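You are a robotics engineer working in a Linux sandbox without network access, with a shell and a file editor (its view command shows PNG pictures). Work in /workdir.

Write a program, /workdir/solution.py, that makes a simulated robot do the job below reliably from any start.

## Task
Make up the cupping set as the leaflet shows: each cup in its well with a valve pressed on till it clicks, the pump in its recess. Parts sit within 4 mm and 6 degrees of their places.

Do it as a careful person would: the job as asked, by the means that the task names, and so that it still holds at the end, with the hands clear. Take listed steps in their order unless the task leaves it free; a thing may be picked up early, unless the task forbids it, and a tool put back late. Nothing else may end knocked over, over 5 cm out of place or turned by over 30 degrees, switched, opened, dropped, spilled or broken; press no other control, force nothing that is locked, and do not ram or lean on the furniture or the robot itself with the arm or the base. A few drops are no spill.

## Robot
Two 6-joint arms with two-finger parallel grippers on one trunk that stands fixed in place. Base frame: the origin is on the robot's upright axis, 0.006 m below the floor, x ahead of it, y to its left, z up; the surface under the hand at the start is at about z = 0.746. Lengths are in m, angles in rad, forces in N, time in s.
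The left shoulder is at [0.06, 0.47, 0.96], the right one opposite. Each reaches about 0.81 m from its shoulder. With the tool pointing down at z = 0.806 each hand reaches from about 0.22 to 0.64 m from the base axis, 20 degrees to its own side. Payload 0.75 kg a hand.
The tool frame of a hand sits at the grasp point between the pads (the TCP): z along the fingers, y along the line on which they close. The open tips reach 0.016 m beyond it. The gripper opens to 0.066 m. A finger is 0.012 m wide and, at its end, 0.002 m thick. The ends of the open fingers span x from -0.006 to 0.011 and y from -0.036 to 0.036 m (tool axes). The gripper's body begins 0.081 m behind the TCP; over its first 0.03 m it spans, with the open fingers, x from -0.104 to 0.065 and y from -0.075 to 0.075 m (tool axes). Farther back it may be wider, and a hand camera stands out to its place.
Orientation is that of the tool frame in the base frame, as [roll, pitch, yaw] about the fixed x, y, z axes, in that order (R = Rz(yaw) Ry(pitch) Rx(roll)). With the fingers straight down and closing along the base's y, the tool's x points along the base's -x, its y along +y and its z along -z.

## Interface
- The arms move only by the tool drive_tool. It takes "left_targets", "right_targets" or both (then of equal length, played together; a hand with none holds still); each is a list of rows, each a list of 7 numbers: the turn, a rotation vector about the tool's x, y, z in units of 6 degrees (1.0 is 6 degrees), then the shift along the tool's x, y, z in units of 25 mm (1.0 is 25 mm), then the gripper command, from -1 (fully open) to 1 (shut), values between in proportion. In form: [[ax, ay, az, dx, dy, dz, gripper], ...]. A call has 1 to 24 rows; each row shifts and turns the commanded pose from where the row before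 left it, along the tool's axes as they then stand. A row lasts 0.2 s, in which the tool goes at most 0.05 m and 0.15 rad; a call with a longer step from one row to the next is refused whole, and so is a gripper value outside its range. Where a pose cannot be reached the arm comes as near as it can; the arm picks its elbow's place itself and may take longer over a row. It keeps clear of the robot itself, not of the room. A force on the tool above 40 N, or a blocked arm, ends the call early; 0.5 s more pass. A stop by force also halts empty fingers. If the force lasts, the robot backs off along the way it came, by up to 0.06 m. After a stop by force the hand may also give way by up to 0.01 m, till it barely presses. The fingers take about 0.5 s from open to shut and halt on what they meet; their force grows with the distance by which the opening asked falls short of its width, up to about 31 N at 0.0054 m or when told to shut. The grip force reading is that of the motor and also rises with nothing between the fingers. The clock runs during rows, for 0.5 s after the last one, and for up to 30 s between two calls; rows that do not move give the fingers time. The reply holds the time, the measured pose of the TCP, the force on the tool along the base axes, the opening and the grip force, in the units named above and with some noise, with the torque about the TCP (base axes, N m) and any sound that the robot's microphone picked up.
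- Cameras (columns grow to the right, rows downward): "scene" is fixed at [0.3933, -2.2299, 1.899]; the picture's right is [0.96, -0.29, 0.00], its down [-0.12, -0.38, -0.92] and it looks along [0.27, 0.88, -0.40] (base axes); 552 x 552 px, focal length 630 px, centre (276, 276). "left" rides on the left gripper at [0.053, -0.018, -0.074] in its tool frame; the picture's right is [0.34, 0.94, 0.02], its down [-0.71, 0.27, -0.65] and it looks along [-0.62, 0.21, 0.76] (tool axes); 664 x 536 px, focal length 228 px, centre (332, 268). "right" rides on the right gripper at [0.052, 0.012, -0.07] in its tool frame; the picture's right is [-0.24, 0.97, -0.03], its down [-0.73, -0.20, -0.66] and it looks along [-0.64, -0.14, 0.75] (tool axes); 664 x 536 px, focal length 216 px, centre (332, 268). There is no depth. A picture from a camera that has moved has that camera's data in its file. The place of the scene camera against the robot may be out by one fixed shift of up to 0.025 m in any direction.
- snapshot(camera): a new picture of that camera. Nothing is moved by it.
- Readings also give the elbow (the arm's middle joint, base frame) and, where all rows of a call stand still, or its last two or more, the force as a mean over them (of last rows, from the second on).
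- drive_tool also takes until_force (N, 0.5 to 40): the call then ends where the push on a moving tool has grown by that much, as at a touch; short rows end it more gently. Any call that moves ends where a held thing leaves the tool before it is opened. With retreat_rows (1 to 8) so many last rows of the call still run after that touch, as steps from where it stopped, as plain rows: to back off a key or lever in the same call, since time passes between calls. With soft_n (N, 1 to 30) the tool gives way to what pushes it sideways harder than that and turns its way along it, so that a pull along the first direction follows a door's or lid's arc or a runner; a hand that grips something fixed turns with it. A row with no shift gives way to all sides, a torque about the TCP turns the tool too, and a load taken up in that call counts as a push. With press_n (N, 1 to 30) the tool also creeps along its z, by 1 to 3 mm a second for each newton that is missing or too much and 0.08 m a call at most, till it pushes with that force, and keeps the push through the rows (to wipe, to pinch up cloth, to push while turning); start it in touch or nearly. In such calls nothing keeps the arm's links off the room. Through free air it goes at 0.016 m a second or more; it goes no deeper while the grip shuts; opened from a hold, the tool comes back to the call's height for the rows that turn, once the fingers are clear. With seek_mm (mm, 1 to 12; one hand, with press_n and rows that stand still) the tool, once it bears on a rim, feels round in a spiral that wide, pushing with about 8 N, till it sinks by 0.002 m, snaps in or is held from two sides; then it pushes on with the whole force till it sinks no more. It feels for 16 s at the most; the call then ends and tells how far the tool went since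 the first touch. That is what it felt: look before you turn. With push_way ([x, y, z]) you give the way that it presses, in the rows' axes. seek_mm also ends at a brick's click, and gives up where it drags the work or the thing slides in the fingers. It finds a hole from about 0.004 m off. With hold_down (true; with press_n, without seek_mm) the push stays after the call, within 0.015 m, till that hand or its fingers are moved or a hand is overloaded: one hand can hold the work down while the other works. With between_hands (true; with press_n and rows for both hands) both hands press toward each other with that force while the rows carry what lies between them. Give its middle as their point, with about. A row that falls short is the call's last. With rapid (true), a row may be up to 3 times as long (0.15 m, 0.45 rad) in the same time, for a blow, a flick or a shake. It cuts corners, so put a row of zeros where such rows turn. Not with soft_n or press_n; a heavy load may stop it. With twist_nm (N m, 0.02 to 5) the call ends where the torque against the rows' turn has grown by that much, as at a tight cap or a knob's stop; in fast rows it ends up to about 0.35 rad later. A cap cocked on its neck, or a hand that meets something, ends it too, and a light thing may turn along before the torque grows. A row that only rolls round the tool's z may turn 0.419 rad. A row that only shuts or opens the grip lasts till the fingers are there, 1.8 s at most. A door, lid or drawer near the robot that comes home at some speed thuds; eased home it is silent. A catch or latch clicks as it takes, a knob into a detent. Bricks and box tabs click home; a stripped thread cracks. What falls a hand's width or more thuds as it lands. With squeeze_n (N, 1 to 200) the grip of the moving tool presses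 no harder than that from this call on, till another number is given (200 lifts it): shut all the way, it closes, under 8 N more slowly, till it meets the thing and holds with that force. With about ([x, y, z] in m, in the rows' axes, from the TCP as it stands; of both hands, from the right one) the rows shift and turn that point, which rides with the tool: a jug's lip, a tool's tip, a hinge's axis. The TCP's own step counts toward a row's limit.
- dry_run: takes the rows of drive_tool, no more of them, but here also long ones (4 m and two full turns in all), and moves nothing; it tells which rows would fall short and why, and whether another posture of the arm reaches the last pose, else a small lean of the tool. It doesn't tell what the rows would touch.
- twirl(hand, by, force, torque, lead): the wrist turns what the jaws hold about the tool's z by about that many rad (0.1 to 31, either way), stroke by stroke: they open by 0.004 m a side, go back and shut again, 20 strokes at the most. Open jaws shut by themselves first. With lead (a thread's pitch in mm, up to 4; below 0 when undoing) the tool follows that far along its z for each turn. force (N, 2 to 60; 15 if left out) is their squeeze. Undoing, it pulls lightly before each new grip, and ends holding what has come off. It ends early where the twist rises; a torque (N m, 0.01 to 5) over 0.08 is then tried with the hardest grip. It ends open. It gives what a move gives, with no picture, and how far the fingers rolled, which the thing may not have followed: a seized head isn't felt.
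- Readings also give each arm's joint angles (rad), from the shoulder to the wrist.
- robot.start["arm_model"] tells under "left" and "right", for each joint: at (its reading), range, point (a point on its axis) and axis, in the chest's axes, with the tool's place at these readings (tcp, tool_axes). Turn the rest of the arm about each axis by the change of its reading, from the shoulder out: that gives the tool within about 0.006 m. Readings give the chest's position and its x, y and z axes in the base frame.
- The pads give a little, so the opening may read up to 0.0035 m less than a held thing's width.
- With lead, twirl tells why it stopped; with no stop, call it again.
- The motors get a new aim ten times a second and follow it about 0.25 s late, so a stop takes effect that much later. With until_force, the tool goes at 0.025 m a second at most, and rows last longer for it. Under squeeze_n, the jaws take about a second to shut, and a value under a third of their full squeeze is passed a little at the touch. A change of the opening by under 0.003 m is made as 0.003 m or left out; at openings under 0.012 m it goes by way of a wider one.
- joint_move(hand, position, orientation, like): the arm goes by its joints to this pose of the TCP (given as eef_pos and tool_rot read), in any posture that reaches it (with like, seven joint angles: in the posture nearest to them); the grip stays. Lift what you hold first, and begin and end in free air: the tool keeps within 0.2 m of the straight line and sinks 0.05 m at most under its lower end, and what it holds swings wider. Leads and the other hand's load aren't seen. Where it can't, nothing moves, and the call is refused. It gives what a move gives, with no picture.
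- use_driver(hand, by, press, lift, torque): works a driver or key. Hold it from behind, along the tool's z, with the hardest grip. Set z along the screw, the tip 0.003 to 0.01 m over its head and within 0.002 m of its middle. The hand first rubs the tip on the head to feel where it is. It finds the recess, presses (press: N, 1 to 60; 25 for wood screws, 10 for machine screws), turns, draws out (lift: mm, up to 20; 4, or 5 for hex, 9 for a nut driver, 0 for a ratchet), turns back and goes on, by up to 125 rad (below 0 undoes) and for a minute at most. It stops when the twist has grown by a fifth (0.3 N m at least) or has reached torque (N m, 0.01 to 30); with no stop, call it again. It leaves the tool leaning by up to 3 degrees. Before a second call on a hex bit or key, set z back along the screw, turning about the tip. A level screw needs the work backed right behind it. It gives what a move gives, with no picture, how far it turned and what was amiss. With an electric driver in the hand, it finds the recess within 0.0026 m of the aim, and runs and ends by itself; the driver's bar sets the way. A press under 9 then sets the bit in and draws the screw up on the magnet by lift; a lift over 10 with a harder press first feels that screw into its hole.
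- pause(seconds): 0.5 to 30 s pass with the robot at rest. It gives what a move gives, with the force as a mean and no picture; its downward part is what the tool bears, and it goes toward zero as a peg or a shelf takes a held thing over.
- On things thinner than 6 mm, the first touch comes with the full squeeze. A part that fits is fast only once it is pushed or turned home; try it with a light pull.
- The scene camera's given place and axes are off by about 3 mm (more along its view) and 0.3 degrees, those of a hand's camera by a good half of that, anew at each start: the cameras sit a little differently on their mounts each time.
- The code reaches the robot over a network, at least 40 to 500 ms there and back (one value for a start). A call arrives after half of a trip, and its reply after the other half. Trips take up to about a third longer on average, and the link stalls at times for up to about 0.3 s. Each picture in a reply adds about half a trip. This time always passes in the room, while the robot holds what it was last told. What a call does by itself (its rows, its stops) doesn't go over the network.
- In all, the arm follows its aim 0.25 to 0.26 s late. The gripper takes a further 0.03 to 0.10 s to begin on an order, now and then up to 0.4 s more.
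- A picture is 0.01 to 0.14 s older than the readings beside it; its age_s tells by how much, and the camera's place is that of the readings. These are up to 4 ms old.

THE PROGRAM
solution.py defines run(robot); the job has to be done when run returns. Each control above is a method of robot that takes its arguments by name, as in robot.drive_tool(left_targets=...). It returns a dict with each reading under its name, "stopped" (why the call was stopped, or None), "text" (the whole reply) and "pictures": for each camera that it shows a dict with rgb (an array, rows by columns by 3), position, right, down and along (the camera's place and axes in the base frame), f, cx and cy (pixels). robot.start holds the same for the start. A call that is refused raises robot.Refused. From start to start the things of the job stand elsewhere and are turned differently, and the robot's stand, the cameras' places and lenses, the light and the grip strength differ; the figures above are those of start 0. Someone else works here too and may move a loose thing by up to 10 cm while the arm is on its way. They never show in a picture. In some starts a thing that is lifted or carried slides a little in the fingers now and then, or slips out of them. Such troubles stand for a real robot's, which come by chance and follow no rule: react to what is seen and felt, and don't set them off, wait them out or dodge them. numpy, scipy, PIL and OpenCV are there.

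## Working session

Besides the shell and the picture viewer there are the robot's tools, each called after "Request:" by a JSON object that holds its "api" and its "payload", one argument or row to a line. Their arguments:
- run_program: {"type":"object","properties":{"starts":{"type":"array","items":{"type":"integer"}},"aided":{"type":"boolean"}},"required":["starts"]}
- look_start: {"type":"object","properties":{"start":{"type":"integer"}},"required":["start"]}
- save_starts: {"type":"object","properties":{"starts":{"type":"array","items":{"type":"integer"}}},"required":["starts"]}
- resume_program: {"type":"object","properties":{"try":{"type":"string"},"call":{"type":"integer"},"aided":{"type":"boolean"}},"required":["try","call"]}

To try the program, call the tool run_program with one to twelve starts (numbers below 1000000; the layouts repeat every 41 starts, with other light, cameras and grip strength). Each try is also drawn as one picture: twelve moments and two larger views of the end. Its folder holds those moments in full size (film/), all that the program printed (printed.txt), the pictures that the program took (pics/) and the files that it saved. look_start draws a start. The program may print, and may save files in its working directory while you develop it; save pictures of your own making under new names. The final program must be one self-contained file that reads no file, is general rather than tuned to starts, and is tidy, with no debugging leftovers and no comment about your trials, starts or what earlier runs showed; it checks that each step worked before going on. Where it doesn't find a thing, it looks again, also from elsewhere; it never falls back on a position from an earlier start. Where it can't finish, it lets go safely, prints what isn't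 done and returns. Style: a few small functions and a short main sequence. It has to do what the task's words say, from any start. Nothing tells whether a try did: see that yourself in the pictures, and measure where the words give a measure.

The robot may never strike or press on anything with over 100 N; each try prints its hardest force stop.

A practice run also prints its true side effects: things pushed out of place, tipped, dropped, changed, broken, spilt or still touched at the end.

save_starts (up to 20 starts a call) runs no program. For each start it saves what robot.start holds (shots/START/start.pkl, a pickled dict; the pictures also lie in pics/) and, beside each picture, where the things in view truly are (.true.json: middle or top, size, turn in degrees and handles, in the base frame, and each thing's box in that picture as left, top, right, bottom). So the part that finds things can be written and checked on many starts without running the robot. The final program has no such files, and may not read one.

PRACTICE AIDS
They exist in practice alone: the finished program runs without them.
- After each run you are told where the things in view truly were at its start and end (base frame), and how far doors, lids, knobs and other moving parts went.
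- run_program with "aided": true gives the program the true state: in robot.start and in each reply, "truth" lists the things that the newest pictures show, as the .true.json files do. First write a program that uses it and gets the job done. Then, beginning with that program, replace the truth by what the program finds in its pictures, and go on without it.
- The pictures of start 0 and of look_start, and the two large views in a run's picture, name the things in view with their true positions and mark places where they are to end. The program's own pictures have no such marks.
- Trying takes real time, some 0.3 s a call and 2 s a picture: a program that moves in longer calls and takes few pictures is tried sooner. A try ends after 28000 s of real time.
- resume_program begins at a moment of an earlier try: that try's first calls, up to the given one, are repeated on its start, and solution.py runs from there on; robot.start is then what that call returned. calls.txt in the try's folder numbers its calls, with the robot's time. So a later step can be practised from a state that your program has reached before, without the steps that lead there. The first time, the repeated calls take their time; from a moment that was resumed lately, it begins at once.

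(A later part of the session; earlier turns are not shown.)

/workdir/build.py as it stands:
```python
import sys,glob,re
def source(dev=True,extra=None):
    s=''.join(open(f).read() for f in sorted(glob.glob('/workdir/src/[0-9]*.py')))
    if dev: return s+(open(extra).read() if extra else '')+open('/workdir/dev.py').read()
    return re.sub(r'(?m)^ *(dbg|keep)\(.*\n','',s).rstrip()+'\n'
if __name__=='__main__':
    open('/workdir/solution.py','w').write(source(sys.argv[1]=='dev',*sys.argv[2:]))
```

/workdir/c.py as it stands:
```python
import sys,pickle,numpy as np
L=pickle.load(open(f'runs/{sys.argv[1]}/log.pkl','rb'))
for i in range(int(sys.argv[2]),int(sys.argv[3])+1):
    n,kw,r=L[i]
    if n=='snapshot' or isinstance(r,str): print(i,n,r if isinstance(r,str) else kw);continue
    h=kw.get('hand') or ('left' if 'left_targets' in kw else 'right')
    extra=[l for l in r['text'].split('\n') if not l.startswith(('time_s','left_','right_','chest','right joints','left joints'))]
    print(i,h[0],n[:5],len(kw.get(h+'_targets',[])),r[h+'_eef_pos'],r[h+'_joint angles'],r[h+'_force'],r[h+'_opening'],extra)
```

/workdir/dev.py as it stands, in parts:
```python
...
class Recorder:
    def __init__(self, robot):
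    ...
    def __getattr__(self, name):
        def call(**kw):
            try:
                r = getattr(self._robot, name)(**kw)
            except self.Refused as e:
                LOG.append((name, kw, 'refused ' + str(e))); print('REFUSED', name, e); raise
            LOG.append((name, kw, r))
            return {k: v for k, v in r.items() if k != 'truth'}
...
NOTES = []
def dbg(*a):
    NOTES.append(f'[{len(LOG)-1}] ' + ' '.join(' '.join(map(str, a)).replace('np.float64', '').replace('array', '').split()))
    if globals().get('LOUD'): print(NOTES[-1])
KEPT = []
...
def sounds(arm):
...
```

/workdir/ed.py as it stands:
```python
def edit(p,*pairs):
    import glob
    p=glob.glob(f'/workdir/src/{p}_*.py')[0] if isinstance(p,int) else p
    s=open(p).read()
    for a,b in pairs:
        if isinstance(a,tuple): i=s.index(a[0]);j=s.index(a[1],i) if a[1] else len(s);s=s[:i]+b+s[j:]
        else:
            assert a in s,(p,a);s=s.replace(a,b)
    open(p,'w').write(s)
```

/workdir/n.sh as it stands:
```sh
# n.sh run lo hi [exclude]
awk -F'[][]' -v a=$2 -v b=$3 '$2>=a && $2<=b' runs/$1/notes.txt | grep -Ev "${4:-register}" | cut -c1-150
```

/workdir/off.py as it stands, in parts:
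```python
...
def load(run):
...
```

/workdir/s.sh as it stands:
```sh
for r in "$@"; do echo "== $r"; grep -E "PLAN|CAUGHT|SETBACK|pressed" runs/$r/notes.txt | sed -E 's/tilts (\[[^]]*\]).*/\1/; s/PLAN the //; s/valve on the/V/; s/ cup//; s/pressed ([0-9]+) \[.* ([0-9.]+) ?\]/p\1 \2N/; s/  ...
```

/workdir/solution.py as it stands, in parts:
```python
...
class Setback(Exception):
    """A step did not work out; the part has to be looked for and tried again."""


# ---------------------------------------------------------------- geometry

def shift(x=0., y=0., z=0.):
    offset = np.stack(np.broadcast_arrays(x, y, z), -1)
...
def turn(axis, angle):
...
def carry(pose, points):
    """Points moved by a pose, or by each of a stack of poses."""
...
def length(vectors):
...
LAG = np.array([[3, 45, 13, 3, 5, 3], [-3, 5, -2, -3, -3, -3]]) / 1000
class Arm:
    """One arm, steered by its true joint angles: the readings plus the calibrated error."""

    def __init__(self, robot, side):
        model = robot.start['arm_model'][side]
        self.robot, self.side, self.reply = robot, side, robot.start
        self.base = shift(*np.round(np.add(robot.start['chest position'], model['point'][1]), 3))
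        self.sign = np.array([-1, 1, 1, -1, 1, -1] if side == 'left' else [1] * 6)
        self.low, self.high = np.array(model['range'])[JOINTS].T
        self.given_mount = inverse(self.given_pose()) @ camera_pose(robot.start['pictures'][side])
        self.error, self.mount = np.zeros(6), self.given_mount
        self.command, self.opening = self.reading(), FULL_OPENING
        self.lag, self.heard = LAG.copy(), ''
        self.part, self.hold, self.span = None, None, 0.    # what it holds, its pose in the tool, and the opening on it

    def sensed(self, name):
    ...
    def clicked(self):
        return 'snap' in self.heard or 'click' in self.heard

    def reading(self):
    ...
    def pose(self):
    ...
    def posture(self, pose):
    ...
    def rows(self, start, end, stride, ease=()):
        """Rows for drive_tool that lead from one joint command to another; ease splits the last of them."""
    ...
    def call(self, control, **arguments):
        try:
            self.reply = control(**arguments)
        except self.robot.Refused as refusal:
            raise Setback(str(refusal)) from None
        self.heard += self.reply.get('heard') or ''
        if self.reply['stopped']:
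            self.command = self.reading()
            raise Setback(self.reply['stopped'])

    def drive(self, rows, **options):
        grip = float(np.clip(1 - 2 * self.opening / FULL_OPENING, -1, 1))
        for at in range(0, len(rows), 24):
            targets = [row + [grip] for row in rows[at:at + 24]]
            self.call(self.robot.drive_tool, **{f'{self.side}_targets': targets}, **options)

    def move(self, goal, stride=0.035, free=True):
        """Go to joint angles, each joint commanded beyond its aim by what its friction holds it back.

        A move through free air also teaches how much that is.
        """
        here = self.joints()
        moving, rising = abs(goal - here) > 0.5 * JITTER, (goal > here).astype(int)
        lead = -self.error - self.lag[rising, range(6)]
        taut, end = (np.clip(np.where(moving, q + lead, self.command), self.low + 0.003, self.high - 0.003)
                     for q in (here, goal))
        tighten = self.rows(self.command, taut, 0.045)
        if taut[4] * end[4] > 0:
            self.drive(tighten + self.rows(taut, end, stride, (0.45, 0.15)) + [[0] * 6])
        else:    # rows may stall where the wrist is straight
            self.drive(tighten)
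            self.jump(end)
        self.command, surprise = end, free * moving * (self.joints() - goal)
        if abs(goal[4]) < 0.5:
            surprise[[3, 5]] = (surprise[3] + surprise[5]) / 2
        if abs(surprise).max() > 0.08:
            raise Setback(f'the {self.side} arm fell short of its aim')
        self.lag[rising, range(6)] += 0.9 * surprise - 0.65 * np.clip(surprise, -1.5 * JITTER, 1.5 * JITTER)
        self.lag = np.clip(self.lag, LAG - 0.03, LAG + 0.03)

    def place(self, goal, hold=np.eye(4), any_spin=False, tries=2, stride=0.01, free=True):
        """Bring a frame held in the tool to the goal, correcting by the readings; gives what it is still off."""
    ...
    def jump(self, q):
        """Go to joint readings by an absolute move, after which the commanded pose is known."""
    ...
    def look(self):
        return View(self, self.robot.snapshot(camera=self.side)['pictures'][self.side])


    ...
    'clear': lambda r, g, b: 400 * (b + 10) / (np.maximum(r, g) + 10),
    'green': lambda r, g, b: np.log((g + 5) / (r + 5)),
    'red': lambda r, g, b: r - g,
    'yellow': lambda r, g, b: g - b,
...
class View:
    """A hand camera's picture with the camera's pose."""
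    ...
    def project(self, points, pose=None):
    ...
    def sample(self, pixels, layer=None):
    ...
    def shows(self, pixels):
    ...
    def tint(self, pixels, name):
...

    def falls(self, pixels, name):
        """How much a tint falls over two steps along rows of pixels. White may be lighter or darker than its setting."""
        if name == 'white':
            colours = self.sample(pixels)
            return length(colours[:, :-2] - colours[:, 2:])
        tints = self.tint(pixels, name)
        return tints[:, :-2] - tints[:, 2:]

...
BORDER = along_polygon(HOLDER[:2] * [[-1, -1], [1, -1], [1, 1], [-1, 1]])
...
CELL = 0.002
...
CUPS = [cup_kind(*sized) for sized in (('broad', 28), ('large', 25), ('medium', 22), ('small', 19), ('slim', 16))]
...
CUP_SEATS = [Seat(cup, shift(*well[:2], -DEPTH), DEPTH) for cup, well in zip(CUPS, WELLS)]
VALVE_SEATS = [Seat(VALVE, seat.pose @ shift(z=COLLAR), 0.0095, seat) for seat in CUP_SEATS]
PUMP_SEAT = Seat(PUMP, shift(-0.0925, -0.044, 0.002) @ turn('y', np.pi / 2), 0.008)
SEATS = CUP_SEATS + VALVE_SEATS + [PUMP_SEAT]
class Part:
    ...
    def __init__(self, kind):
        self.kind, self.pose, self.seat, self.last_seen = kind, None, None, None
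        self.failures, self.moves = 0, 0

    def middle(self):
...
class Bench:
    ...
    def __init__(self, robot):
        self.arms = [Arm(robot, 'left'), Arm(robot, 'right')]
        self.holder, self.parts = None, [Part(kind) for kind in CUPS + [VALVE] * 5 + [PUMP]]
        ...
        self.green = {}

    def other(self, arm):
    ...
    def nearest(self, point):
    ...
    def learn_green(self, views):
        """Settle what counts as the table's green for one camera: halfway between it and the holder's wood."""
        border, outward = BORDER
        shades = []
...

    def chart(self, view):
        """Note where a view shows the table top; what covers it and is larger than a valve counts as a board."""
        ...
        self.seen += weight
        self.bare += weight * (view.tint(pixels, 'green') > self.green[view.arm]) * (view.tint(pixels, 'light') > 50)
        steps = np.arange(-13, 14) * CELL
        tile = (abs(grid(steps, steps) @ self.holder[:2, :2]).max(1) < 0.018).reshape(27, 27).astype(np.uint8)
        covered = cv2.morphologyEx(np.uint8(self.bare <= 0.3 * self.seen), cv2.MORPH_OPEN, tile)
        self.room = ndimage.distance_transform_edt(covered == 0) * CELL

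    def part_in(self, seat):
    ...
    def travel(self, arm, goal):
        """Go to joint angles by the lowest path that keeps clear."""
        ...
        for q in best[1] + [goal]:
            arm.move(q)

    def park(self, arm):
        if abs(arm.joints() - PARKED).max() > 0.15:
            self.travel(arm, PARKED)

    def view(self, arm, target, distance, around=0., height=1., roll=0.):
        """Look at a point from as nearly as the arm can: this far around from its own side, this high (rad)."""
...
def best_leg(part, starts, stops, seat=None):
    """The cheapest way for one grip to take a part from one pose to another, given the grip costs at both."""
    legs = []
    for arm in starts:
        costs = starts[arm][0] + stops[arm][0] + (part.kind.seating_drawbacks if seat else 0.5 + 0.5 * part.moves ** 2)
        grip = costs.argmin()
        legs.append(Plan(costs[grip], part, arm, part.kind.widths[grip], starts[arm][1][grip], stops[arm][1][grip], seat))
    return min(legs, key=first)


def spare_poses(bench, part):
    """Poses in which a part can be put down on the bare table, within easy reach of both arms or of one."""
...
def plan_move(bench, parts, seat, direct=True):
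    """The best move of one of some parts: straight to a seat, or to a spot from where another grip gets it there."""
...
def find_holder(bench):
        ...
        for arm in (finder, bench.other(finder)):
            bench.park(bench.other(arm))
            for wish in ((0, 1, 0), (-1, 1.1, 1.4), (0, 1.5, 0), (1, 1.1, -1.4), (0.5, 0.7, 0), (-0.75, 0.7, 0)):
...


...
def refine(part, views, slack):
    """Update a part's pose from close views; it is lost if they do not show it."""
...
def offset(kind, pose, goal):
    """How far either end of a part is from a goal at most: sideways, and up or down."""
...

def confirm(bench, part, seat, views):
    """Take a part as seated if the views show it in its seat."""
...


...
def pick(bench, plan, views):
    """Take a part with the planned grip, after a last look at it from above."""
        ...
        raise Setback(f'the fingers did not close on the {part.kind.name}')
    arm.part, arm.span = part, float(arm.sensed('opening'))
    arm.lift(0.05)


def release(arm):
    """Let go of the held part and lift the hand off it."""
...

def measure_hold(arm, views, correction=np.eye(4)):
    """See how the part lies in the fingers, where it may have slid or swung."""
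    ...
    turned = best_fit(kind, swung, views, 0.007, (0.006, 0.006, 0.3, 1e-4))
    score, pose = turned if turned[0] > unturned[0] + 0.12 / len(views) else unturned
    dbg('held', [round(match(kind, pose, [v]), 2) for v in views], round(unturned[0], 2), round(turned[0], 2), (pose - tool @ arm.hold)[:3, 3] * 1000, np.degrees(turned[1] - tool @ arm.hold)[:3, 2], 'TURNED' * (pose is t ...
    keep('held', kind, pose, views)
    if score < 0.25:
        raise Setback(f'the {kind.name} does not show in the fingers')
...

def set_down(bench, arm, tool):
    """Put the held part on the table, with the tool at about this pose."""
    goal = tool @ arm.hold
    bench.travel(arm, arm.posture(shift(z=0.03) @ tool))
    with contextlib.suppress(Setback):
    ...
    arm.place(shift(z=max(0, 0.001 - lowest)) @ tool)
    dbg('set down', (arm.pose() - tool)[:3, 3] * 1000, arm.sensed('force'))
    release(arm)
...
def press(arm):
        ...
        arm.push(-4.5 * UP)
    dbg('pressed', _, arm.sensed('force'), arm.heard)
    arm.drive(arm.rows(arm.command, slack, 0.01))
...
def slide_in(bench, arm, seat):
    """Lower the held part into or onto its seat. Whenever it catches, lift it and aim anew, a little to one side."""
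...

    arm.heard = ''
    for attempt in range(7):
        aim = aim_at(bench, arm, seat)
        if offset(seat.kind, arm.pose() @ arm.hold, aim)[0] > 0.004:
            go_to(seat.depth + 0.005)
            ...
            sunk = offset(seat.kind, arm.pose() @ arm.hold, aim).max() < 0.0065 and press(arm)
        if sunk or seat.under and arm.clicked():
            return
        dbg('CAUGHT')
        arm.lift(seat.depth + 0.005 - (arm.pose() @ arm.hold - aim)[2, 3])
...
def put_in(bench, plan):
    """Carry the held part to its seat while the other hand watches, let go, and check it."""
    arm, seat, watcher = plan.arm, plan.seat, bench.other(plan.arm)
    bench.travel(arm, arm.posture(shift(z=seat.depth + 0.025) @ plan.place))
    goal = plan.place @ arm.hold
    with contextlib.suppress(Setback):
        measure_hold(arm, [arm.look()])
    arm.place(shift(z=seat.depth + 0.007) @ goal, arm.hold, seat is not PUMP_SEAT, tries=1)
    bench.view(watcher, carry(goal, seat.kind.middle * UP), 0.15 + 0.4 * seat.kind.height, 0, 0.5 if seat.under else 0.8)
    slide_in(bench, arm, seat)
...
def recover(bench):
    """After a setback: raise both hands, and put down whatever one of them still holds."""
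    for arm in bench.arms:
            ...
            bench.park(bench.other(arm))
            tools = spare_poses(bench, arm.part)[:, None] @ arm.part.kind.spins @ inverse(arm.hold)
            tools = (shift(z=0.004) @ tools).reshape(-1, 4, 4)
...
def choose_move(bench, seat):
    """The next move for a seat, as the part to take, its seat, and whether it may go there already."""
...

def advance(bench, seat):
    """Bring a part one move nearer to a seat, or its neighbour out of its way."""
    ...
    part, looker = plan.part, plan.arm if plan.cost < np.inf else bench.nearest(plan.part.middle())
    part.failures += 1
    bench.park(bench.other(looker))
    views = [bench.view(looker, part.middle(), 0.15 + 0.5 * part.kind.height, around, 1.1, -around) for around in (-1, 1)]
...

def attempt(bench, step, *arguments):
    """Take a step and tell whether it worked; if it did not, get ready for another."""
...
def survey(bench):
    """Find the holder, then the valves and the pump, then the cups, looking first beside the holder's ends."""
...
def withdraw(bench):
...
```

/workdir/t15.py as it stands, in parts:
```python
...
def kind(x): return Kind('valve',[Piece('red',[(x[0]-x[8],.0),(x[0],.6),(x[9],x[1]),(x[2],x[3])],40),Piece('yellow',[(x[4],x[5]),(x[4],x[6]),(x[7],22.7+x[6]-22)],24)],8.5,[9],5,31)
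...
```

```bash
cd /workdir && cat > e_.py <<'E'
from ed import edit
edit(10,('''tried again."""
''','''tried again."""


class Stall(Setback):
    """An arm could not follow its rows."""
'''))
edit(20,('def __init__(self, robot, side):','def __init__(self, robot, side, sounds):'),
('''        self.lag, self.heard = LAG.copy(), ''
        self.part, self.hold, self.span = None, None, 0.    # what it holds, its pose in the tool, and the opening on it
''','''        self.lag, self.sounds = LAG.copy(), sounds
        self.part, self.hold = None, None    # what it holds, and that part's pose in the tool
        self.span, self.taken_at = 0., None    # the opening on that part, and the tool's pose when it was taken
'''),
("return 'snap' in self.heard or 'click' in self.heard","return any('snap' in sound or 'click' in sound for sound in self.sounds)"),
(('        self.heard += self.reply','    def drive('),'''        self.sounds.append(self.reply.get('heard') or '')
        if self.reply['stopped'] or 'out of reach' in self.reply['text']:
            self.command = self.reading()
            raise Setback(self.reply['stopped']) if self.reply['stopped'] else Stall(f'the {self.side} arm stalled')

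'''),
(('        tighten = self.rows','        self.command, surprise'),'''        self.drive(self.rows(self.command, taut, 0.045) + self.rows(taut, end, stride, (0.45, 0.15)) + [[0] * 6])
'''),
("""        return View(self, self.robot.snapshot(camera=self.side)['pictures'][self.side])""",
"""        reply = self.robot.snapshot(camera=self.side)
        self.sounds.append(reply.get('heard') or '')
        return View(self, reply['pictures'][self.side])"""))
edit(30,("    'green': lambda r, g, b: np.log((g + 5) / (r + 5)),\n",""),
('''    def falls(self''','''    def hue(self, pixels):
        """The colours of some pixels, whatever their lightness."""
        levels = np.log(self.sample(pixels) + 5)
        return levels - levels.mean(-1, keepdims=True)

    def falls(self'''))
edit(50,("        self.arms = [Arm(robot, 'left'), Arm(robot, 'right')]","        self.sounds = []\n        self.arms = [Arm(robot, side, self.sounds) for side in ('left', 'right')]"),
(('        """Settle what counts','    def chart('),'''        """Note the hue that the table has, beside the holder, in one camera's views; then chart them."""
        border, outward = BORDER
        beside = carry(self.holder, (border + 0.035 * outward)[abs(outward[:, 1]) > 0.5])
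        hues = [view.hue(view.project(beside))[view.shows(view.project(beside))] for view in views]
        self.green[views[0].arm] = np.median(np.vstack(hues), 0)
        for view in views:
            self.chart(view)

'''),
("""        self.bare += weight * (view.tint(pixels, 'green') > self.green[view.arm]) * (view.tint(pixels, 'light') > 50)
""","""        self.bare += weight * (length(view.hue(pixels) - self.green[view.arm]) < 0.055)
"""),
("""        covered = cv2.morphologyEx(np.uint8(self.bare <= 0.3 * self.seen), cv2.MORPH_OPEN, tile)
        self.room = ndimage.distance_transform_edt(covered == 0) * CELL
""","""        covered = cv2.morphologyEx(np.uint8(self.bare <= 0.3 * self.seen), cv2.MORPH_CLOSE, np.ones((3, 3)))
        self.room = ndimage.distance_transform_edt(cv2.morphologyEx(covered, cv2.MORPH_OPEN, tile) == 0) * CELL
"""),
("""            arm.move(q)

    def park""","""            try:
                arm.move(q)
            except Stall:    # as may happen where the wrist passes through straight
                arm.jump(arm.reading())
                arm.move(q)

    def park"""))
edit(40,("        self.failures, self.moves = 0, 0\n","        self.failures, self.moves, self.clicked_on = 0, 0, None\n"))
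edit(60,("        grip = costs.argmin()\n","        grip = (costs + 0.4 * part.failures * np.random.default_rng(part.failures).random(len(costs))).argmin()\n"),
('''given the grip costs at both."""''','''given the grip costs at both.

    After a failure with the part, other grips get their turn.
    """'''))
edit(70,(('def confirm(',''),'''def sits_in(bench, part, seat):
    """Whether a part, as last seen, is home in a seat."""
    dbg('CONFIRM', seat.name, offset(part.kind, part.pose, bench.holder @ seat.pose) * 1000)
    return ((offset(part.kind, part.pose, bench.holder @ seat.pose) < [0.007, 0.0045]).all()
            and (not seat.under or part.clicked_on is seat))


def confirm(bench, part, seat, views):
    """Take a part as seated if the views show it in its seat."""
    part.seat, part.pose = None, bench.holder @ seat.pose
    refine(part, views, 0.003)
    if not sits_in(bench, part, seat):
        raise Setback(f'{seat.name} is not in place')
    part.seat = seat


'''))
edit(80,("    arm.part, arm.span = part, float(arm.sensed('opening'))\n","    arm.part, arm.span, arm.taken_at = part, float(arm.sensed('opening')), tool\n"),
("def measure_hold(arm, views, correction=np.eye(4)):","def measure_hold(arm, views, correction):"),
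("unturned[0] + 0.12 / len(views)","max(unturned[0] + 0.06, 0.55)"),("if score < 0.25:","if score < 0.35:"),
(("    goal = tool @ arm.hold\n    bench.travel","    dbg('set down'"),'''    bench.travel(arm, arm.posture(shift(z=0.045) @ tool))
    arm.place(shift(z=0.015) @ tool, stride=0.02)
    arm.place(tool, tries=1, free=False)
'''),
("arm.heard)","arm.clicked())"),("    arm.heard = ''\n    for attempt in range(7):","    bench.sounds.clear()\n    for attempt in range(10):"),
("        if offset(seat.kind, arm.pose() @ arm.hold, aim)[0] > 0.004:","        if not attempt or offset(seat.kind, arm.pose() @ arm.hold, aim)[0] > 0.004:"),
("        if sunk or seat.under and arm.clicked():\n            return\n","        arm.part.clicked_on = seat if seat.under and arm.clicked() else None\n        if sunk or arm.part.clicked_on:\n            return\n"),
(("    goal = plan.place @ arm.hold\n","    bench.view(watcher"),"    goal = shift(z=0.005) @ plan.place @ arm.hold\n"),
("shift(z=seat.depth + 0.025) @ plan.place","shift(z=seat.depth + 0.02) @ plan.place"),
("and put down whatever","and put back whatever"),
(("            tools = spare_poses(bench, arm.part)","\n\n# ----"),"            set_down(bench, arm, arm.taken_at)\n"),
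("    part.failures += 1\n    bench.park","    bench.park"),
(("def advance(","def attempt("),'''def move_part(bench, part, seat, direct, looker):
    """Look closely at a part, then take it to its seat or to a spot on the way there."""
    bench.park(bench.other(looker))
    views = [bench.view(looker, part.middle(), 0.15 + 0.5 * part.kind.height, around, 1.1, -around) for around in (-1, 1)]
    refine(part, views, 0.008)
    if sits_in(bench, part, seat):
        part.seat = seat
        return
    plan = plan_move(bench, [part], seat, direct)
    dbg('PLAN', seat.name, round(plan.cost, 2), plan.arm.side, 'final' if plan.seat else 'relay', plan.width, 'tilts', [round(np.degrees(np.arccos(-t[2, 2])) * -np.sign(t[2, 0])) for t in (plan.pick, plan.place)], plan.pick[:3, 3] * 1000, plan.place[:3, 3] * 1000)
    if plan.cost == np.inf or part.clicked_on:
        raise Setback(f'there is no way to take the {part.kind.name}')
    pick(bench, plan, views)
    if plan.seat:
        put_in(bench, plan)
    else:
        set_down(bench, plan.arm, plan.place)
        part.moves += 1


def advance(bench, seat):
    """Bring a part one move nearer to a seat, or its neighbour out of its way."""
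    if any(arm.part for arm in bench.arms):
        raise Setback('a hand is still full')
    plan, seat, direct = choose_move(bench, seat)
    try:
        move_part(bench, plan.part, seat, direct, plan.arm if plan.cost < np.inf else bench.nearest(plan.part.middle()))
    except Setback:
        plan.part.failures += 1
        raise


'''))
edit('dev.py',("; print('REFUSED', name, e); raise","; raise"),
("def dbg(*a):\n","def dbg(*a):\n    if a[0] == 'SETBACK' and sum('SETBACK' in n for n in NOTES) > 14: raise RuntimeError('too many setbacks')\n"))
E
python3 e_.py && python3 build.py dev && python3 -c "import ast;ast.parse(open('solution.py').read())"; cat mock.sh; sed -n 1,70p t5.py | cut -c1-200
```

```text
python3 t5.py $(seq 0 2 40) > /tmp/a.txt 2>&1 & python3 t5.py $(seq 1 2 40) > /tmp/b.txt 2>&1; wait; cat /tmp/a.txt /tmp/b.txt | sort -n | sed 's/  */ /g' | awk 'NF>4'
from off import *
import sys
def mock(s,rng):
    class R: start=pickle.load(open(f'shots/{s}/start.pkl','rb'))
    b=Bench(R);T=lay.things(s);H=[t for t in T if 'holder' in t['name']][0];b.holder=shift(*H['centre'])@shift(z=.011)@turn('z',np.radians(H['yaw']))
    loc=carry(inverse(b.holder),MAP);bare=(loc[...,1]>-.21)&(abs(loc[...,0])<.62)
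    for t in T:
        if 'board' in t['name'] or 'holder' in t['name']:
            loc=carry(inverse(shift(*t['centre'])@turn('z',np.radians(t['yaw']))),MAP);bare&=(abs(loc[...,:2])>np.array(t['size'][:2])/2).any(-1);continue
        p=[p for p in b.parts if p.kind.name.split()[0] in t['name'] and p.pose is None]
        if not p: continue
        p=p[0];k=p.kind
        if k is PUMP: p.pose=shift(*t['centre'])@turn('z',np.radians(t['yaw']))@turn('y',np.pi/2)@shift(z=-.0935)
        else: p.pose=shift(*t['centre'])@turn('z',np.radians(t['yaw'])+(t['centre'][2]<b.table()+.012)*np.pi/2*rng.choice([-1,1]))@turn('y',np.radians(t['tilt']))@shift(z=-k.height/2)
    b.room=ndimage.distance_transform_edt(bare)*CELL
    b.parts=[p for p in b.parts if p.pose is not None]
    return b
if __name__=='__main__':
  for s in map(int,sys.argv[1:]):
    b=mock(s,np.random.default_rng(s));t0=time.time();out=[];n=0
    order=sorted(range(5),key=lambda i:-min(length(carry(b.holder,SEATS[i].pose[:3,3])-a.base[:3,3]) for a in b.arms))
    for seat in [SEATS[i] for i in order]+[SEATS[5+i] for i in order]+[PUMP_SEAT]:
        if not [p for p in b.parts if p.kind is seat.kind and not p.seat]: continue
        o=''
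        for k in range(6):
            pl,se,direct=choose_move(b,seat);p=pl.part;d=length((p.middle()-b.nearest(p.middle()).base[:3,3])[:2])
            if pl.cost==np.inf: p.failures+=1;o+=f' INF({p.kind.name[:2]} d{d:.2f} {(carry(inverse(b.holder),p.middle())*1000).round()})' if k<1 else '!';continue
            n+=1
            if pl.cost>2.5 or not direct: o+=f" {p.kind.name[:2]}{'' if p.pose[2,2]>.7 else '_'}{pl.arm.side[0]}{'' if pl.seat else '*'}{'' if direct else 'ASIDE'}{'E' if abs(pl.width-.0227)<1e-4 else
            p.pose=pl.place@inverse(pl.pick)@p.pose
            if pl.seat: p.seat=seat;p.pose=b.holder@seat.pose;break
        if o: out.append(o)
    print(s,round(time.time()-t0),f'{n} moves/{len(b.parts)}',' |'.join(out),flush=True)
```

```bash
cd /workdir && cat > e_.py <<'E'
from ed import edit
edit(40,("        self.failures, self.moves, self.clicked_on = 0, 0, None\n","        self.failures, self.moves = 0, 0\n"))
edit(50,('''    def part_gaps(''','''    def settle(self):
        """Give the seated parts the poses of their seats; a valve has none while its cup is astray."""
        for part in self.parts:
            if part.seat:
                part.pose = self.holder @ part.seat.pose if self.part_in(part.seat.under or part.seat) else None

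    def part_gaps('''))
edit(70,("""            for part in bench.parts:
                part.pose = bench.holder @ part.seat.pose if part.seat else part.pose
""","            bench.settle()\n"),
(('    return ((offset(part',''),'''    return (offset(part.kind, part.pose, bench.holder @ seat.pose) < [0.007, 0.0045]).all()


def confirm(bench, seat, views):
    """Check that the views show a seat's part in it. If not, it counts as loose, or a valve's cup does."""
    part, suspect = bench.part_in(seat), bench.part_in(seat.under or seat)
    part.pose, suspect.seat = bench.holder @ seat.pose, None
    refine(part, views, 0.003)
    if not sits_in(bench, part, seat):
        raise Setback(f'{seat.name} is not in place')
    suspect.seat = seat.under or seat


'''))
edit(80,("        arm.part.clicked_on = seat if seat.under and arm.clicked() else None\n        if sunk or arm.part.clicked_on:\n","        if sunk or arm.clicked():\n"),
("""    slide_in(bench, arm, seat)
    release(arm)
""","""    try:
        slide_in(bench, arm, seat)
    except Setback:
        if not arm.clicked():
            raise
    plan.part.seat = seat
    release(arm)
"""),
("confirm(bench, plan.part, seat, views)","confirm(bench, seat, views)"),
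("    if sits_in(bench, part, seat):","    if not seat.under and sits_in(bench, part, seat):"),
("    if plan.cost == np.inf or part.clicked_on:\n        raise Setback(f'there is no way to take","    if plan.cost == np.inf:\n        raise Setback(f'there is no way to grip"),
("    plan, seat, direct = choose_move(bench, seat)\n","    bench.settle()\n    plan, seat, direct = choose_move(bench, seat)\n"),
(("def fill(","def survey("),'''def fill(bench):
    """Fill the seats: cups, valves, pump. Those hardest to reach go first; one that gives trouble waits a turn."""
    def priority(seat):
        place = carry(bench.holder, seat.pose[:3, 3])
        return SEATS.index(seat) // len(CUPS), setbacks[seat] // 2, -length(place - bench.nearest(place).base[:3, 3])

    setbacks = dict.fromkeys(SEATS, 0)
    for _ in range(5 * len(SEATS)):
        waiting = [seat for seat in SEATS if not bench.part_in(seat) and setbacks[seat] < 5
                   and (not seat.under or bench.part_in(seat.under))]
        if not waiting:
            return
        seat = min(waiting, key=priority)
        setbacks[seat] += not attempt(bench, advance, seat)


'''),
(("    for seat in reversed(SEATS):","def withdraw("),'''    for seat in [seat if bench.part_in(seat) else seat.under for seat in VALVE_SEATS] + [PUMP_SEAT]:
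        if bench.part_in(seat.under or seat):
            with contextlib.suppress(Setback):
                confirm(bench, seat, views)


'''),
("""            for seats in (CUP_SEATS, VALVE_SEATS, [PUMP_SEAT]):
                fill(bench, seats)
""","            fill(bench)\n"))
E
python3 e_.py && python3 build.py dev && python3 -m pyflakes solution.py | head; python3 t5.py 10 13
```

```text
10 19 17 moves/10  pu_r*ASIDE 1.3 d0.49 va_r* 4.0 d0.53
13 12 15 moves/11  va_r* 3.6 d0.64
python3.13: No module named pyflakes
```

Request:
{"api": "run_program", "payload": {
  "starts": [0,10,13,21],
  "aided": true
}}

```text
start 0: the program ran to its end; ended at 1482 s after 626 calls; force stops 0; side effects: none; picture: runs/015_start0/film.png
truly, at the start (base frame, m): cupping holder middle [0.522, 0.124, 0.757], turned -81.0 degrees; broad vacuum cup middle [0.513, 0.43, 0.787], turned -23.0 degrees; large vacuum cup middle [0.41, 0.428, 0.787], turned -81.0 degrees; medium vacuum cup middle [0.458, 0.524, 0.787], turned 158.0 degrees; small vacuum cup middle [0.487, 0.337, 0.787], turned -116.0 degrees; slim vacuum cup middle [0.323, 0.453, 0.761], turned -100.0 degrees; hand pump middle [0.596, -0.209, 0.77], turned -74.0 degrees; red valve middle [0.487, -0.103, 0.766], turned 99.0 degrees; red valve middle [0.493, -0.33, 0.754], turned -179.0 degrees; red valve middle [0.46, -0.246, 0.754], turned 152.0 degrees; red valve middle [0.535, -0.276, 0.763], turned 171.0 degrees; red valve middle [0.554, -0.362, 0.754], turned 134.0 degrees; vacuum cup board middle [0.455, 0.433, 0.75], turned -81.0 degrees; valve board middle [0.549, -0.19, 0.75], turned -81.0 degrees
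truly, at the end (base frame, m): cupping holder middle [0.524, 0.122, 0.757], turned -81.0 degrees; broad vacuum cup middle [0.544, 0.243, 0.786], turned -42.0 degrees; large vacuum cup middle [0.554, 0.172, 0.786], turned -95.0 degrees; medium vacuum cup middle [0.567, 0.112, 0.786], turned 116.0 degrees; small vacuum cup middle [0.574, 0.054, 0.786], turned 9.0 degrees; slim vacuum cup middle [0.583, 0.004, 0.786], turned -78.0 degrees; hand pump middle [0.481, 0.114, 0.769], turned -81.0 degrees; red valve middle [0.583, 0.004, 0.82], turned 109.0 degrees; red valve middle [0.544, 0.243, 0.82], turned 173.0 degrees; red valve middle [0.554, 0.172, 0.82], turned -34.0 degrees; red valve middle [0.574, 0.054, 0.82], turned 140.0 degrees; red valve middle [0.567, 0.112, 0.82], turned -110.0 degrees; vacuum cup board middle [0.455, 0.433, 0.75], turned -81.0 degrees
The set is made up.
cpu 85 calls 627

start 10: the program ran to its end; ended at 1632 s after 792 calls; force stops 0; side effects: none; picture: runs/015_start10/film.png
truly, at the start (base frame, m): cupping holder middle [0.549, -0.066, 0.749], turned -93.0 degrees; broad vacuum cup middle [0.589, 0.201, 0.779], turned 17.0 degrees; large vacuum cup middle [0.502, 0.254, 0.779], turned -91.0 degrees; medium vacuum cup middle [0.599, 0.284, 0.779], turned 108.0 degrees; small vacuum cup middle [0.478, 0.354, 0.779], turned 170.0 degrees; slim vacuum cup middle [0.534, 0.331, 0.779], turned -119.0 degrees; hand pump middle [0.541, -0.393, 0.762], turned 90.0 degrees; red valve middle [0.42, -0.467, 0.746], turned -178.0 degrees; red valve middle [0.468, -0.329, 0.758], turned 87.0 degrees; red valve middle [0.481, -0.435, 0.755], turned -19.0 degrees; red valve middle [0.541, -0.234, 0.746], turned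 -85.0 degrees; valve board middle [0.514, -0.379, 0.742], turned -93.0 degrees; vacuum cup board middle [0.547, 0.251, 0.742], turned -91.0 degrees
truly, at the end (base frame, m): cupping holder middle [0.549, -0.066, 0.749], turned -93.0 degrees; broad vacuum cup middle [0.594, 0.047, 0.778], turned -14.0 degrees; large vacuum cup middle [0.591, -0.023, 0.778], turned -124.0 degrees; medium vacuum cup middle [0.589, -0.086, 0.778], turned 52.0 degrees; small vacuum cup middle [0.586, -0.142, 0.778], turned 105.0 degrees; slim vacuum cup middle [0.582, -0.194, 0.778], turned 175.0 degrees; hand pump middle [0.505, -0.066, 0.761], turned -92.0 degrees; red valve middle [0.586, -0.142, 0.812], turned -163.0 degrees; red valve middle [0.591, -0.023, 0.812], turned 109.0 degrees; red valve middle [0.594, 0.047, 0.812], turned 158.0 degrees; red valve middle [0.541, -0.234, 0.746], turned -85.0 degrees; red valve middle [0.589, -0.086, 0.812], turned -65.0 degrees; valve board middle [0.514, -0.379, 0.742], turned -93.0 degrees; cupping set leaflet middle [0.888, -0.21, 0.87], turned -104.0 degrees; vacuum cup board middle [0.547, 0.251, 0.742], turned -91.0 degrees
Setback: there is no way to grip the valve.
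Setback: there is no way to grip the valve.
Setback: there is no way to grip the valve.
Setback: there is no way to grip the valve.
Setback: there is no way to grip the valve.
Setback: the pump is not in place.
Setback: there is no way to grip the valve.
Setback: there is no way to grip the valve.
Setback: there is no way to grip the valve.
Setback: there is no way to grip the valve.
Setback: there is no way to grip the valve.
Setback: there is no way to grip the valve.
Setback: there is no way to grip the valve.
Setback: there is no way to grip the valve.
Setback: there is no way to grip the valve.
Setback: there is no way to grip the valve.
Traceback (most recent call last):
  File "solution.py", line 1371, in attempt
    step(bench, *arguments)
    ~~~~^^^^^^^^^^^^^^^^^^^
  File "solution.py", line 1362, in advance
    move_part(bench, plan.part, seat, direct, plan.arm if plan.cost < np.inf else bench.nearest(plan.part.middle()))
    ~~~~~~~~~^^^^^^^^^^^^^^^^^^^^^^^^^^^^^^^^^^^^^^^^^^^^^^^^^^^^^^^^^^^^^^^^^^^^^^^^^^^^^^^^^^^^^^^^^^^^^^^^^^^^^^^
  File "solution.py", line 1346, in move_part
    raise Setback(f'there is no way to grip the {part.kind.name}')
<run_path>.Setback: there is no way to grip the valve

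During handling of the above exception, another exception occurred:

Traceback (most recent call last):
  File "solution.py", line 1479, in run
    _run(Recorder(robot))
    ~~~~^^^^^^^^^^^^^^^^^
  File "solution.py", line 1435, in run
    fill(bench)
    ~~~~^^^^^^^
  File "solution.py", line 1397, in fill
    setbacks[seat] += not attempt(bench, advance, seat)
                          ~~~~~~~^^^^^^^^^^^^^^^^^^^^^^
  File "solution.py", line 1375, in attempt
    dbg('SETBACK', setback)
    ~~~^^^^^^^^^^^^^^^^^^^^
  File "solution.py", line 1463, in dbg
    if a[0] == 'SETBACK' and sum('SETBACK' in n for n in NOTES) > 14: raise RuntimeError('too many setbacks')
                                                                      ^^^^^^^^^^^^^^^^^^^^^^^^^^^^^^^^^^^^^^^
RuntimeError: too many setbacks
cpu 107 calls 793

start 13: the program ran to its end; ended at 2987 s after 1281 calls; force stops 0; side effects: none; picture: runs/015_start13/film.png
truly, at the start (base frame, m): cupping holder middle [0.52, 0.037, 0.758], turned -80.0 degrees; broad vacuum cup middle [0.476, 0.296, 0.788], turned 9.0 degrees; large vacuum cup middle [0.397, 0.331, 0.788], turned -80.0 degrees; medium vacuum cup middle [0.456, 0.424, 0.788], turned -1.0 degrees; small vacuum cup middle [0.412, 0.248, 0.788], turned -80.0 degrees; slim vacuum cup middle [0.474, 0.355, 0.788], turned -72.0 degrees; hand pump middle [0.593, -0.283, 0.771], turned -77.0 degrees; red valve middle [0.549, -0.434, 0.755], turned -165.0 degrees; red valve middle [0.596, -0.123, 0.755], turned 106.0 degrees; red valve middle [0.516, -0.292, 0.764], turned -28.0 degrees; red valve middle [0.543, -0.356, 0.764], turned 30.0 degrees; red valve middle [0.629, -0.418, 0.755], turned -14.0 degrees; vacuum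 cup board middle [0.442, 0.337, 0.751], turned -80.0 degrees; valve board middle [0.566, -0.274, 0.751], turned -81.0 degrees
truly, at the end (base frame, m): cupping holder middle [0.521, 0.037, 0.758], turned -80.0 degrees; broad vacuum cup middle [0.542, 0.157, 0.787], turned -2.0 degrees; large vacuum cup middle [0.553, 0.088, 0.787], turned -89.0 degrees; medium vacuum cup middle [0.562, 0.027, 0.787], turned 115.0 degrees; small vacuum cup middle [0.571, -0.029, 0.787], turned 117.0 degrees; slim vacuum cup middle [0.581, -0.082, 0.787], turned -145.0 degrees; hand pump middle [0.477, 0.029, 0.77], turned -81.0 degrees; red valve middle [0.562, 0.027, 0.821], turned -150.0 degrees; red valve middle [0.581, -0.082, 0.821], turned -154.0 degrees; red valve middle [0.571, -0.029, 0.821], turned -140.0 degrees; red valve middle [0.553, 0.088, 0.821], turned 161.0 degrees; vacuum cup board middle [0.442, 0.337, 0.751], turned -80.0 degrees; valve board middle [0.566, -0.274, 0.751], turned -81.0 degrees
Setback: the small cup is not where it was expected.
Setback: the fingers did not close on the valve.
Setback: stopped in row 10 (right hand): the held thing left the tool; the commanded pose is now the measured one.
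Setback: no valve is in sight.
Setback: no valve is in sight.
Setback: no valve is in sight.
Setback: no valve is in sight.
Setback: no valve is in sight.
Setback: no valve is in sight.
Setback: no valve is in sight.
Setback: no valve is in sight.
Setback: no valve is in sight.
Setback: no valve is in sight.
Setback: no valve is in sight.
Setback: no valve is in sight.
Setback: no valve is in sight.
Traceback (most recent call last):
  File "solution.py", line 1371, in attempt
    step(bench, *arguments)
    ~~~~^^^^^^^^^^^^^^^^^^^
  File "solution.py", line 1360, in advance
    plan, seat, direct = choose_move(bench, seat)
                         ~~~~~~~~~~~^^^^^^^^^^^^^
  File "solution.py", line 1323, in choose_move
    raise Setback(f'no {seat.kind.name} is in sight')
<run_path>.Setback: no valve is in sight

During handling of the above exception, another exception occurred:

Traceback (most recent call last):
  File "solution.py", line 1479, in run
    _run(Recorder(robot))
    ~~~~^^^^^^^^^^^^^^^^^
  File "solution.py", line 1435, in run
    fill(bench)
    ~~~~^^^^^^^
  File "solution.py", line 1397, in fill
    setbacks[seat] += not attempt(bench, advance, seat)
                          ~~~~~~~^^^^^^^^^^^^^^^^^^^^^^
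  File "solution.py", line 1375, in attempt
    dbg('SETBACK', setback)
    ~~~^^^^^^^^^^^^^^^^^^^^
  File "solution.py", line 1463, in dbg
    if a[0] == 'SETBACK' and sum('SETBACK' in n for n in NOTES) > 14: raise RuntimeError('too many setbacks')
                                                                      ^^^^^^^^^^^^^^^^^^^^^^^^^^^^^^^^^^^^^^^
RuntimeError: too many setbacks
cpu 226 calls 1282

start 21: the program ran to its end; ended at 1427 s after 690 calls; force stops 0; side effects: none; picture: runs/015_start21/film.png
truly, at the start (base frame, m): cupping holder middle [0.429, 0.39, 0.746], turned -55.0 degrees; broad vacuum cup middle [0.296, 0.598, 0.776], turned 36.0 degrees; large vacuum cup middle [0.199, 0.606, 0.776], turned -50.0 degrees; medium vacuum cup middle [0.216, 0.694, 0.776], turned -73.0 degrees; small vacuum cup middle [0.252, 0.542, 0.776], turned -49.0 degrees; slim vacuum cup middle [0.151, 0.682, 0.776], turned 150.0 degrees; hand pump middle [0.603, 0.119, 0.759], turned -58.0 degrees; vacuum cup board middle [0.232, 0.633, 0.74], turned -49.0 degrees
truly, at the end (base frame, m): cupping holder middle [0.429, 0.39, 0.746], turned -55.0 degrees; broad vacuum cup middle [0.396, 0.508, 0.775], turned 14.0 degrees; large vacuum cup middle [0.435, 0.45, 0.775], turned -127.0 degrees; medium vacuum cup middle [0.473, 0.398, 0.775], turned -138.0 degrees; small vacuum cup middle [0.506, 0.351, 0.775], turned -104.0 degrees; slim vacuum cup middle [0.534, 0.31, 0.775], turned 65.0 degrees; hand pump middle [0.394, 0.363, 0.758], turned -55.0 degrees; red valve middle [0.396, 0.508, 0.809], turned -49.0 degrees; red valve middle [0.473, 0.398, 0.809], turned -179.0 degrees; red valve middle [0.506, 0.351, 0.809],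 turned 150.0 degrees; red valve middle [0.534, 0.31, 0.809], turned 152.0 degrees; red valve middle [0.435, 0.45, 0.811], turned -40.0 degrees; vacuum cup board middle [0.232, 0.633, 0.74], turned -49.0 degrees
Setback: the pump is not in place.
The set is made up.
cpu 101 calls 691
```

```bash
cd /workdir; rm -rf src014; cp -r src src015; bash s.sh 015_start0 015_start10 015_start13 015_start21 | sed 's/SETBACK there is no way to grip the valve/NOGRIP/g; s/SETBACK no valve is in sight/NOV/g' | cut -c1-1800
```

```text
== 015_start0
[51] slim 2.19 left relay [-7, -8];[69] slim 1.65 left relay [48, -42];[91] slim 0.08 left [42, 42];[125] small 0.35 left [28, 28];[162] medium 0.01 left [14, 14];[197] large 0.04 left [7, 7];[229] broad 0.01 left [14, 14];[258] V slim 0.52 left [42, 42];[289] p6 20.6N True;[302] V small 1.8 right relay [-1, -1];[322] V small 1.26 left [-20, 70];[353] p5 15.7N True;[365] V medium 1.67 right relay [-1, -1];[385] V medium 0.88 left [-20, 70];[415] p6 16.1N True;[427] V large 2.16 right relay [13, 13];[445] V large 0.83 left [-20, 70];[467] CAUGHT;[472] CAUGHT;[491] p10 24.2N True;[503] V broad 2.74 right relay [0, 30];[524] V broad 0.6 left [-20, 70];[551] p4 12.8N True;[563] pump 1.09 right relay [11, 12];[584] pump 0.3 left [1, 1];[604] CAUGHT;

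== 015_start10
[58] large 0.89 left [49, 49];[97] broad 0.45 left [35, 35];[128] medium 0.5 left relay [0, 0];[146] medium 0.0 right [28, 28];[167] CAUGHT;[185] small 0.5 left relay [-14, -14];[209] small 0.0 right [21, 21];[243] slim 0.5 left relay [-14, -14];[266] slim 0.0 right [21, 21];[302] V large 0.4 right [42, 42];[325] CAUGHT;[331] CAUGHT;[344] p5 16.4N True;[358] V broad 1.15 right relay [8, 8];[381] V broad 0.81 left [-20, 70];[409] p5 13.9N True;[421] V medium 0.56 right [-20, 70];[453] p6 20.4N True;[467] V small 2.41 right relay [0, 0];[485] V small 0.98 right [-20, 70];[504] CAUGHT;[509] CAUGHT;[515] CAUGHT;[533] p9 22.9N True;[545] pump 1.6 right relay [-5, -6];[564] V slim inf left [63, -161];[564] NOGRIP;[572] V slim inf left [57, -161];[572] NOGRIP;[580] V slim inf left [57, -161];[580] NOGRIP;[588] V slim inf left [56, -161];[588] NOGRIP;[596] V slim inf left [54, -161];[596] NOGRIP;[604] pump 1.02 right [-6, -6];[623] CAUGHT;[628] CAUGHT;[640] SETBACK the pump is not in place;[648] pump 1.78 right [-1, -6];[670] CAUGHT;[701] V slim inf left [55, -161];[701] NOGRIP;[709] V slim inf left [54, -161];[709] NOGRIP;[717] V slim inf left [58, -161];[717] NOGRIP;[725] V slim inf left [55, -161];[725] NOGRIP;[733] V slim inf left [55, -161];[733] NOGRIP;[760] V slim inf left [55, -161];[760] NOGRIP;[768] V slim inf left [56, -161];[768] NOGRIP;[776] V slim inf left [57, -161];[776] NOGRIP;[784] V slim inf left [56, -161];[784] NOGRIP;[792] V slim inf left [56, -161];

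== 015_start13
[47] small 0.7 left [42, 42];[51] SETBACK the small is not where it was expected;[65] small 0.72 left [42, 42];[103] medium 0.36 left [28, 28];[141] slim 0.5 left relay [0, 0];[164] slim 0.0 right [21, 21];[187] CAUGHT;[208] large 0.02 left [14, 14];[242] broad 0.01 left [14, 14];[273] V small 0.69 right [-20, 70];[303] p4 12.8N True;[317] V medium 1.37 right relay [1, 1];[335] V medium 1.69 right [-20, 70];[364] p4 11.5N True;[378] V slim 1.34 right [-20, 70];[410] p6 18.1N True;[426] V large 1.14 right relay [1, 1];[448] V large 1.5 left [-20, 70];[478] p5 15.8N True;[494] V broad 3.39 right relay [-18, 21];[506] SETBACK the fingers did not close on the valve;[520] pump 1.7 right relay [-2, -1];[544] V broad 4.31 right relay [21, -35];[555] SETBACK stopped in row 10 (right hand): the held thing left the tool; the commanded pose is now the measured one;[608] NOV;[660] NOV;[712] NOV;[720] pump 1.07 left [15, 15];[802] NOV;[854] NOV;[906] NOV;[958] NOV;[1010] NOV;[1073] NOV;[1125] NOV;[1177] NOV;[1229] NOV;

== 015_start21
[79] slim 0.21 left [-14, -14];[114] small 0.32 left [-21, -21];[152] medium 0.08 left [0, 0];[186] large 0.37 left [-21, -21];[222] broad 0.11 left [0, 0];[257] V slim 1.38 left relay [36, 36];[275] V slim 0.39 left [-34, 56];[304] p5 14.6N True;[317] V small 2.99 left relay [21, -18];[338] V small 0.2 left [-34, 56];[365] p4 13.1N True;[382] V medium 2.94 left relay [-10, 0];[405] V medium 0.49 left [-34, 56];[434] p5 15.N True;[450] V large 2.45 left relay [-36, -36];[474] V large 1.17 left [48, -42];[508] p5 20.5N True;[520] V broad 3.79 right relay [36, 36];[541] V broad 2.15 left relay [-1, -1];[559] V broad 1.19 left [48, -42];[586] p5 15.6N True;[599] pump 1.15 left relay [22, 22];[617] pump 0.28 left [1, 1];[643] SETBACK the pump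 is not in place;[652] pump 0.32 left [6, 1];
```

```bash
cd /workdir && bash n.sh 015_start13 45 66 | head; bash n.sh 015_start13 490 560; python3 c.py 015_start13 548 557 | cut -c1-250; cat > tr.py <<'E'
import sys,pickle,numpy as np
L=pickle.load(open(f'runs/{sys.argv[1]}/log.pkl','rb'));seen=set()
for i in range(int(sys.argv[2]),min(len(L),int(sys.argv[3]))):
    r=L[i][2]
    for t in (r.get('truth') or []) if isinstance(r,dict) else []:
        k=(t['name'],*np.round(t['centre'],3).tolist())
        if sys.argv[4] in t['name'] and k not in seen: seen.add(k);print(i,k,t['yaw'],t.get('tilt'))
E
python3 tr.py 015_start13 490 1300 "red valve"; python3 t17.py 015_start13 | tail -1
```

```text
[47] refine small cup 0.92 0.93 [-0.3 0.8 -0.7] [0.0, -0.01, 1.0] | true [2, 0, 2] T0
[47] CONFIRM the small cup [321.1 0.2]
[47] PLAN the small cup 0.7 left final 0.038 tilts [42, 42] [414.1 246.9 795.5] [570.6 -31.4 795.3]
[51] refine small cup 0.61 0.08 [ 0. 0.7 -0.4] [0.0, -0.01, 1.0] | true [9, -30, 2] T0
[51] SETBACK the small cup is not where it was expected
[59] found small cup 0.95 [406.2 278.7 758.3] [-0.0, -0.01, 1.0]
[65] refine small cup 0.85 0.93 [ 0.4 -0.7 0.6] [-0.0, -0.0, 1.0] | true [2, 0, 3] T0
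[65] CONFIRM the small cup [350.9 0.3]
[65] PLAN the small cup 0.72 left final 0.038 tilts [42, 42] [407.1 277.1 795.6] [570.6 -31.4 795.3]
[494] refine valve 0.93 0.96 [ 0.8 0.7 -0.7] [-0.96, -0.27, -0.07] | true [-1, -1, 3] T90
[494] PLAN the valve on the broad cup 3.39 right relay 0.023 tilts [-18, 21] [ 591.4 -129.1 771.9] [344.6 94.4 773.4]
[499] refine valve 0.94 0.96 [0.2 0.2 0.9] [-0.96, -0.28, -0.08] | true [-1, -1, 3] T90
[504] at pick [2.2 0.8 3.8] [ 4. 3.1 -1.7]
[505] shut 0.0153 0.023 29.4
[506] SETBACK the fingers did not close on the valve
[514] found valve 0.89 [ 620.1 -119. 761.4] [-0.95, -0.25, -0.17]
[520] refine pump 0.81 0.8 [0.1 0.1 0.8] [0.22, -0.98, 0.02] | true [-2, -1, 2] T0
[520] CONFIRM the pump [333.1 2.5]
[520] PLAN the pump 1.7 right relay 0.03 tilts [-2, -1] [ 591.2 -286.4 783.6] [343.1 14.7 776.2]
[522] refine pump 0.81 0.83 [-0.4 0.5 0.8] [0.23, -0.97, 0.01] | true [-2, 0, 2] T0
[527] at pick [-1.4 0.6 -2.4] [-5.5 -2.7 0.3]
[528] shut 0.0291 0.03 22.3
[532] set down [-0.2 -0.1 -1.6] [-0.3 -1.2 -0.2]
[544] refine valve 0.92 0.94 [-0.7 0.4 -1.7] [-0.96, -0.27, -0.1] | true [-1, -2, 4] T90
[544] PLAN the valve on the broad cup 4.31 right relay 0.023 tilts [21, -35] [ 603.7 -121.8 772.6] [334.8 168.8 769.3]
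[546] refine valve 0.93 0.93 [0.1 0.1 0.8] [-0.96, -0.28, -0.06] | true [-1, -2, 4] T90
[551] at pick [2.3 0.6 0.8] [ 6.8 4.1 -1.8]
[552] shut 0.0234 0.023 28.5
[555] SETBACK stopped in row 10 (right hand): the held thing left the tool; the commanded pose is now the measured one
548 r drive 5 [0.6037, -0.12, 0.7862] [0.548, 1.047, 0.0, 0.813, 0.099, 0.929, -1.326] [5.4, 2.7, -0.8] 0.0315 []
549 r drive 5 [0.6036, -0.1203, 0.7729] [0.548, 1.066, 0.0, 0.82, 0.099, 0.901, -1.33] [-2.4, -2.0, 0.9] 0.0315 []
550 r drive 5 [0.6081, -0.1177, 0.7751] [0.546, 1.077, 0.0, 0.798, 0.103, 0.899, -1.337] [-5.6, -3.9, 0.9] 0.0315 []
551 r drive 5 [0.6074, -0.119, 0.7725] [0.546, 1.075, 0.0, 0.808, 0.099, 0.89, -1.332] [6.8, 4.1, -1.8] 0.0315 []
552 r drive 3 [0.6073, -0.119, 0.7725] [0.546, 1.075, 0.0, 0.808, 0.099, 0.89, -1.332] [4.4, 2.5, -0.4] 0.0234 []
553 r drive 8 [0.604, -0.1212, 0.8178] [0.546, 0.995, 0.0, 0.808, 0.094, 0.981, -1.326] [0.1, -0.5, -2.6] 0.0231 []
554 r drive 8 [0.6177, -0.1141, 0.9266] [0.545, 0.838, 0.0, 0.791, 0.089, 0.995, -1.321] [3.0, 2.5, -0.7] 0.0231 []
555 r drive 18 [0.487, 0.0769, 0.9313] [0.909, 0.878, 0.0, 0.756, -0.003, 0.827, -2.014] [2.2, 3.0, 0.4] 0.0 ['heard: thud, thud, thud', 'stopped in row 10 (right hand): the held thing left the tool; the commanded pose is now the measured one']
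556 l joint 0 [0.3412, 0.4663, 1.0596] [-0.033, -0.319, 0.0, 1.908, 0.065, 1.461, -0.051] [-0.2, 0.4, 1.6] 0.066 []
557 r joint 0 [0.4862, 0.0765, 0.9264] [0.909, 0.885, 0.0, 0.757, -0.003, 0.829, -2.014] [-1.2, -2.4, 0.6] 0.0 []
490 ('red valve', 0.562, 0.027, 0.821) -150.0 0
490 ('red valve', 0.596, -0.123, 0.755) 106.0 90
490 ('red valve', 0.581, -0.082, 0.821) -154.0 0
490 ('red valve', 0.571, -0.029, 0.821) -140.0 0
490 ('red valve', 0.553, 0.088, 0.821) 161.0 0
505 ('red valve', 0.6, -0.121, 0.758) 101.0 118
506 ('red valve', 0.609, -0.121, 0.755) 107.0 91
507 ('red valve', 0.609, -0.12, 0.755) 107.0 90
551 ('red valve', 0.611, -0.12, 0.755) 106.0 90
553 ('red valve', 0.608, -0.122, 0.8) 106.0 89
554 ('red valve', 0.624, -0.113, 0.909) 108.0 98
555 ('red valve', 0.731, 0.159, 0.756) 56.0 102
 heard [(303, 'snap'), (364, 'snap'), (410, 'snap'), (478, 'snap'), (555, 'thud, thud, thud')]
```

```bash
cd /workdir && (python3 rp.py 015_start10 564 564 >/dev/null; cp /tmp/m.png /tmp/m10.png) ; python3 rp.py 015_start13 494 548 refine > /dev/null; python3 -c "
import cv2,numpy as np
a=cv2.imread('/tmp/m.png');b=cv2.imread('/tmp/m10.png');print(a.shape,b.shape)
b=np.pad(b,((0,0),(0,a.shape[1]-b.shape[1]),(0,0)));cv2.imwrite('/tmp/m.png',np.vstack([a,b]))"
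```

```text
(990, 1650, 3) (330, 660, 3)
```

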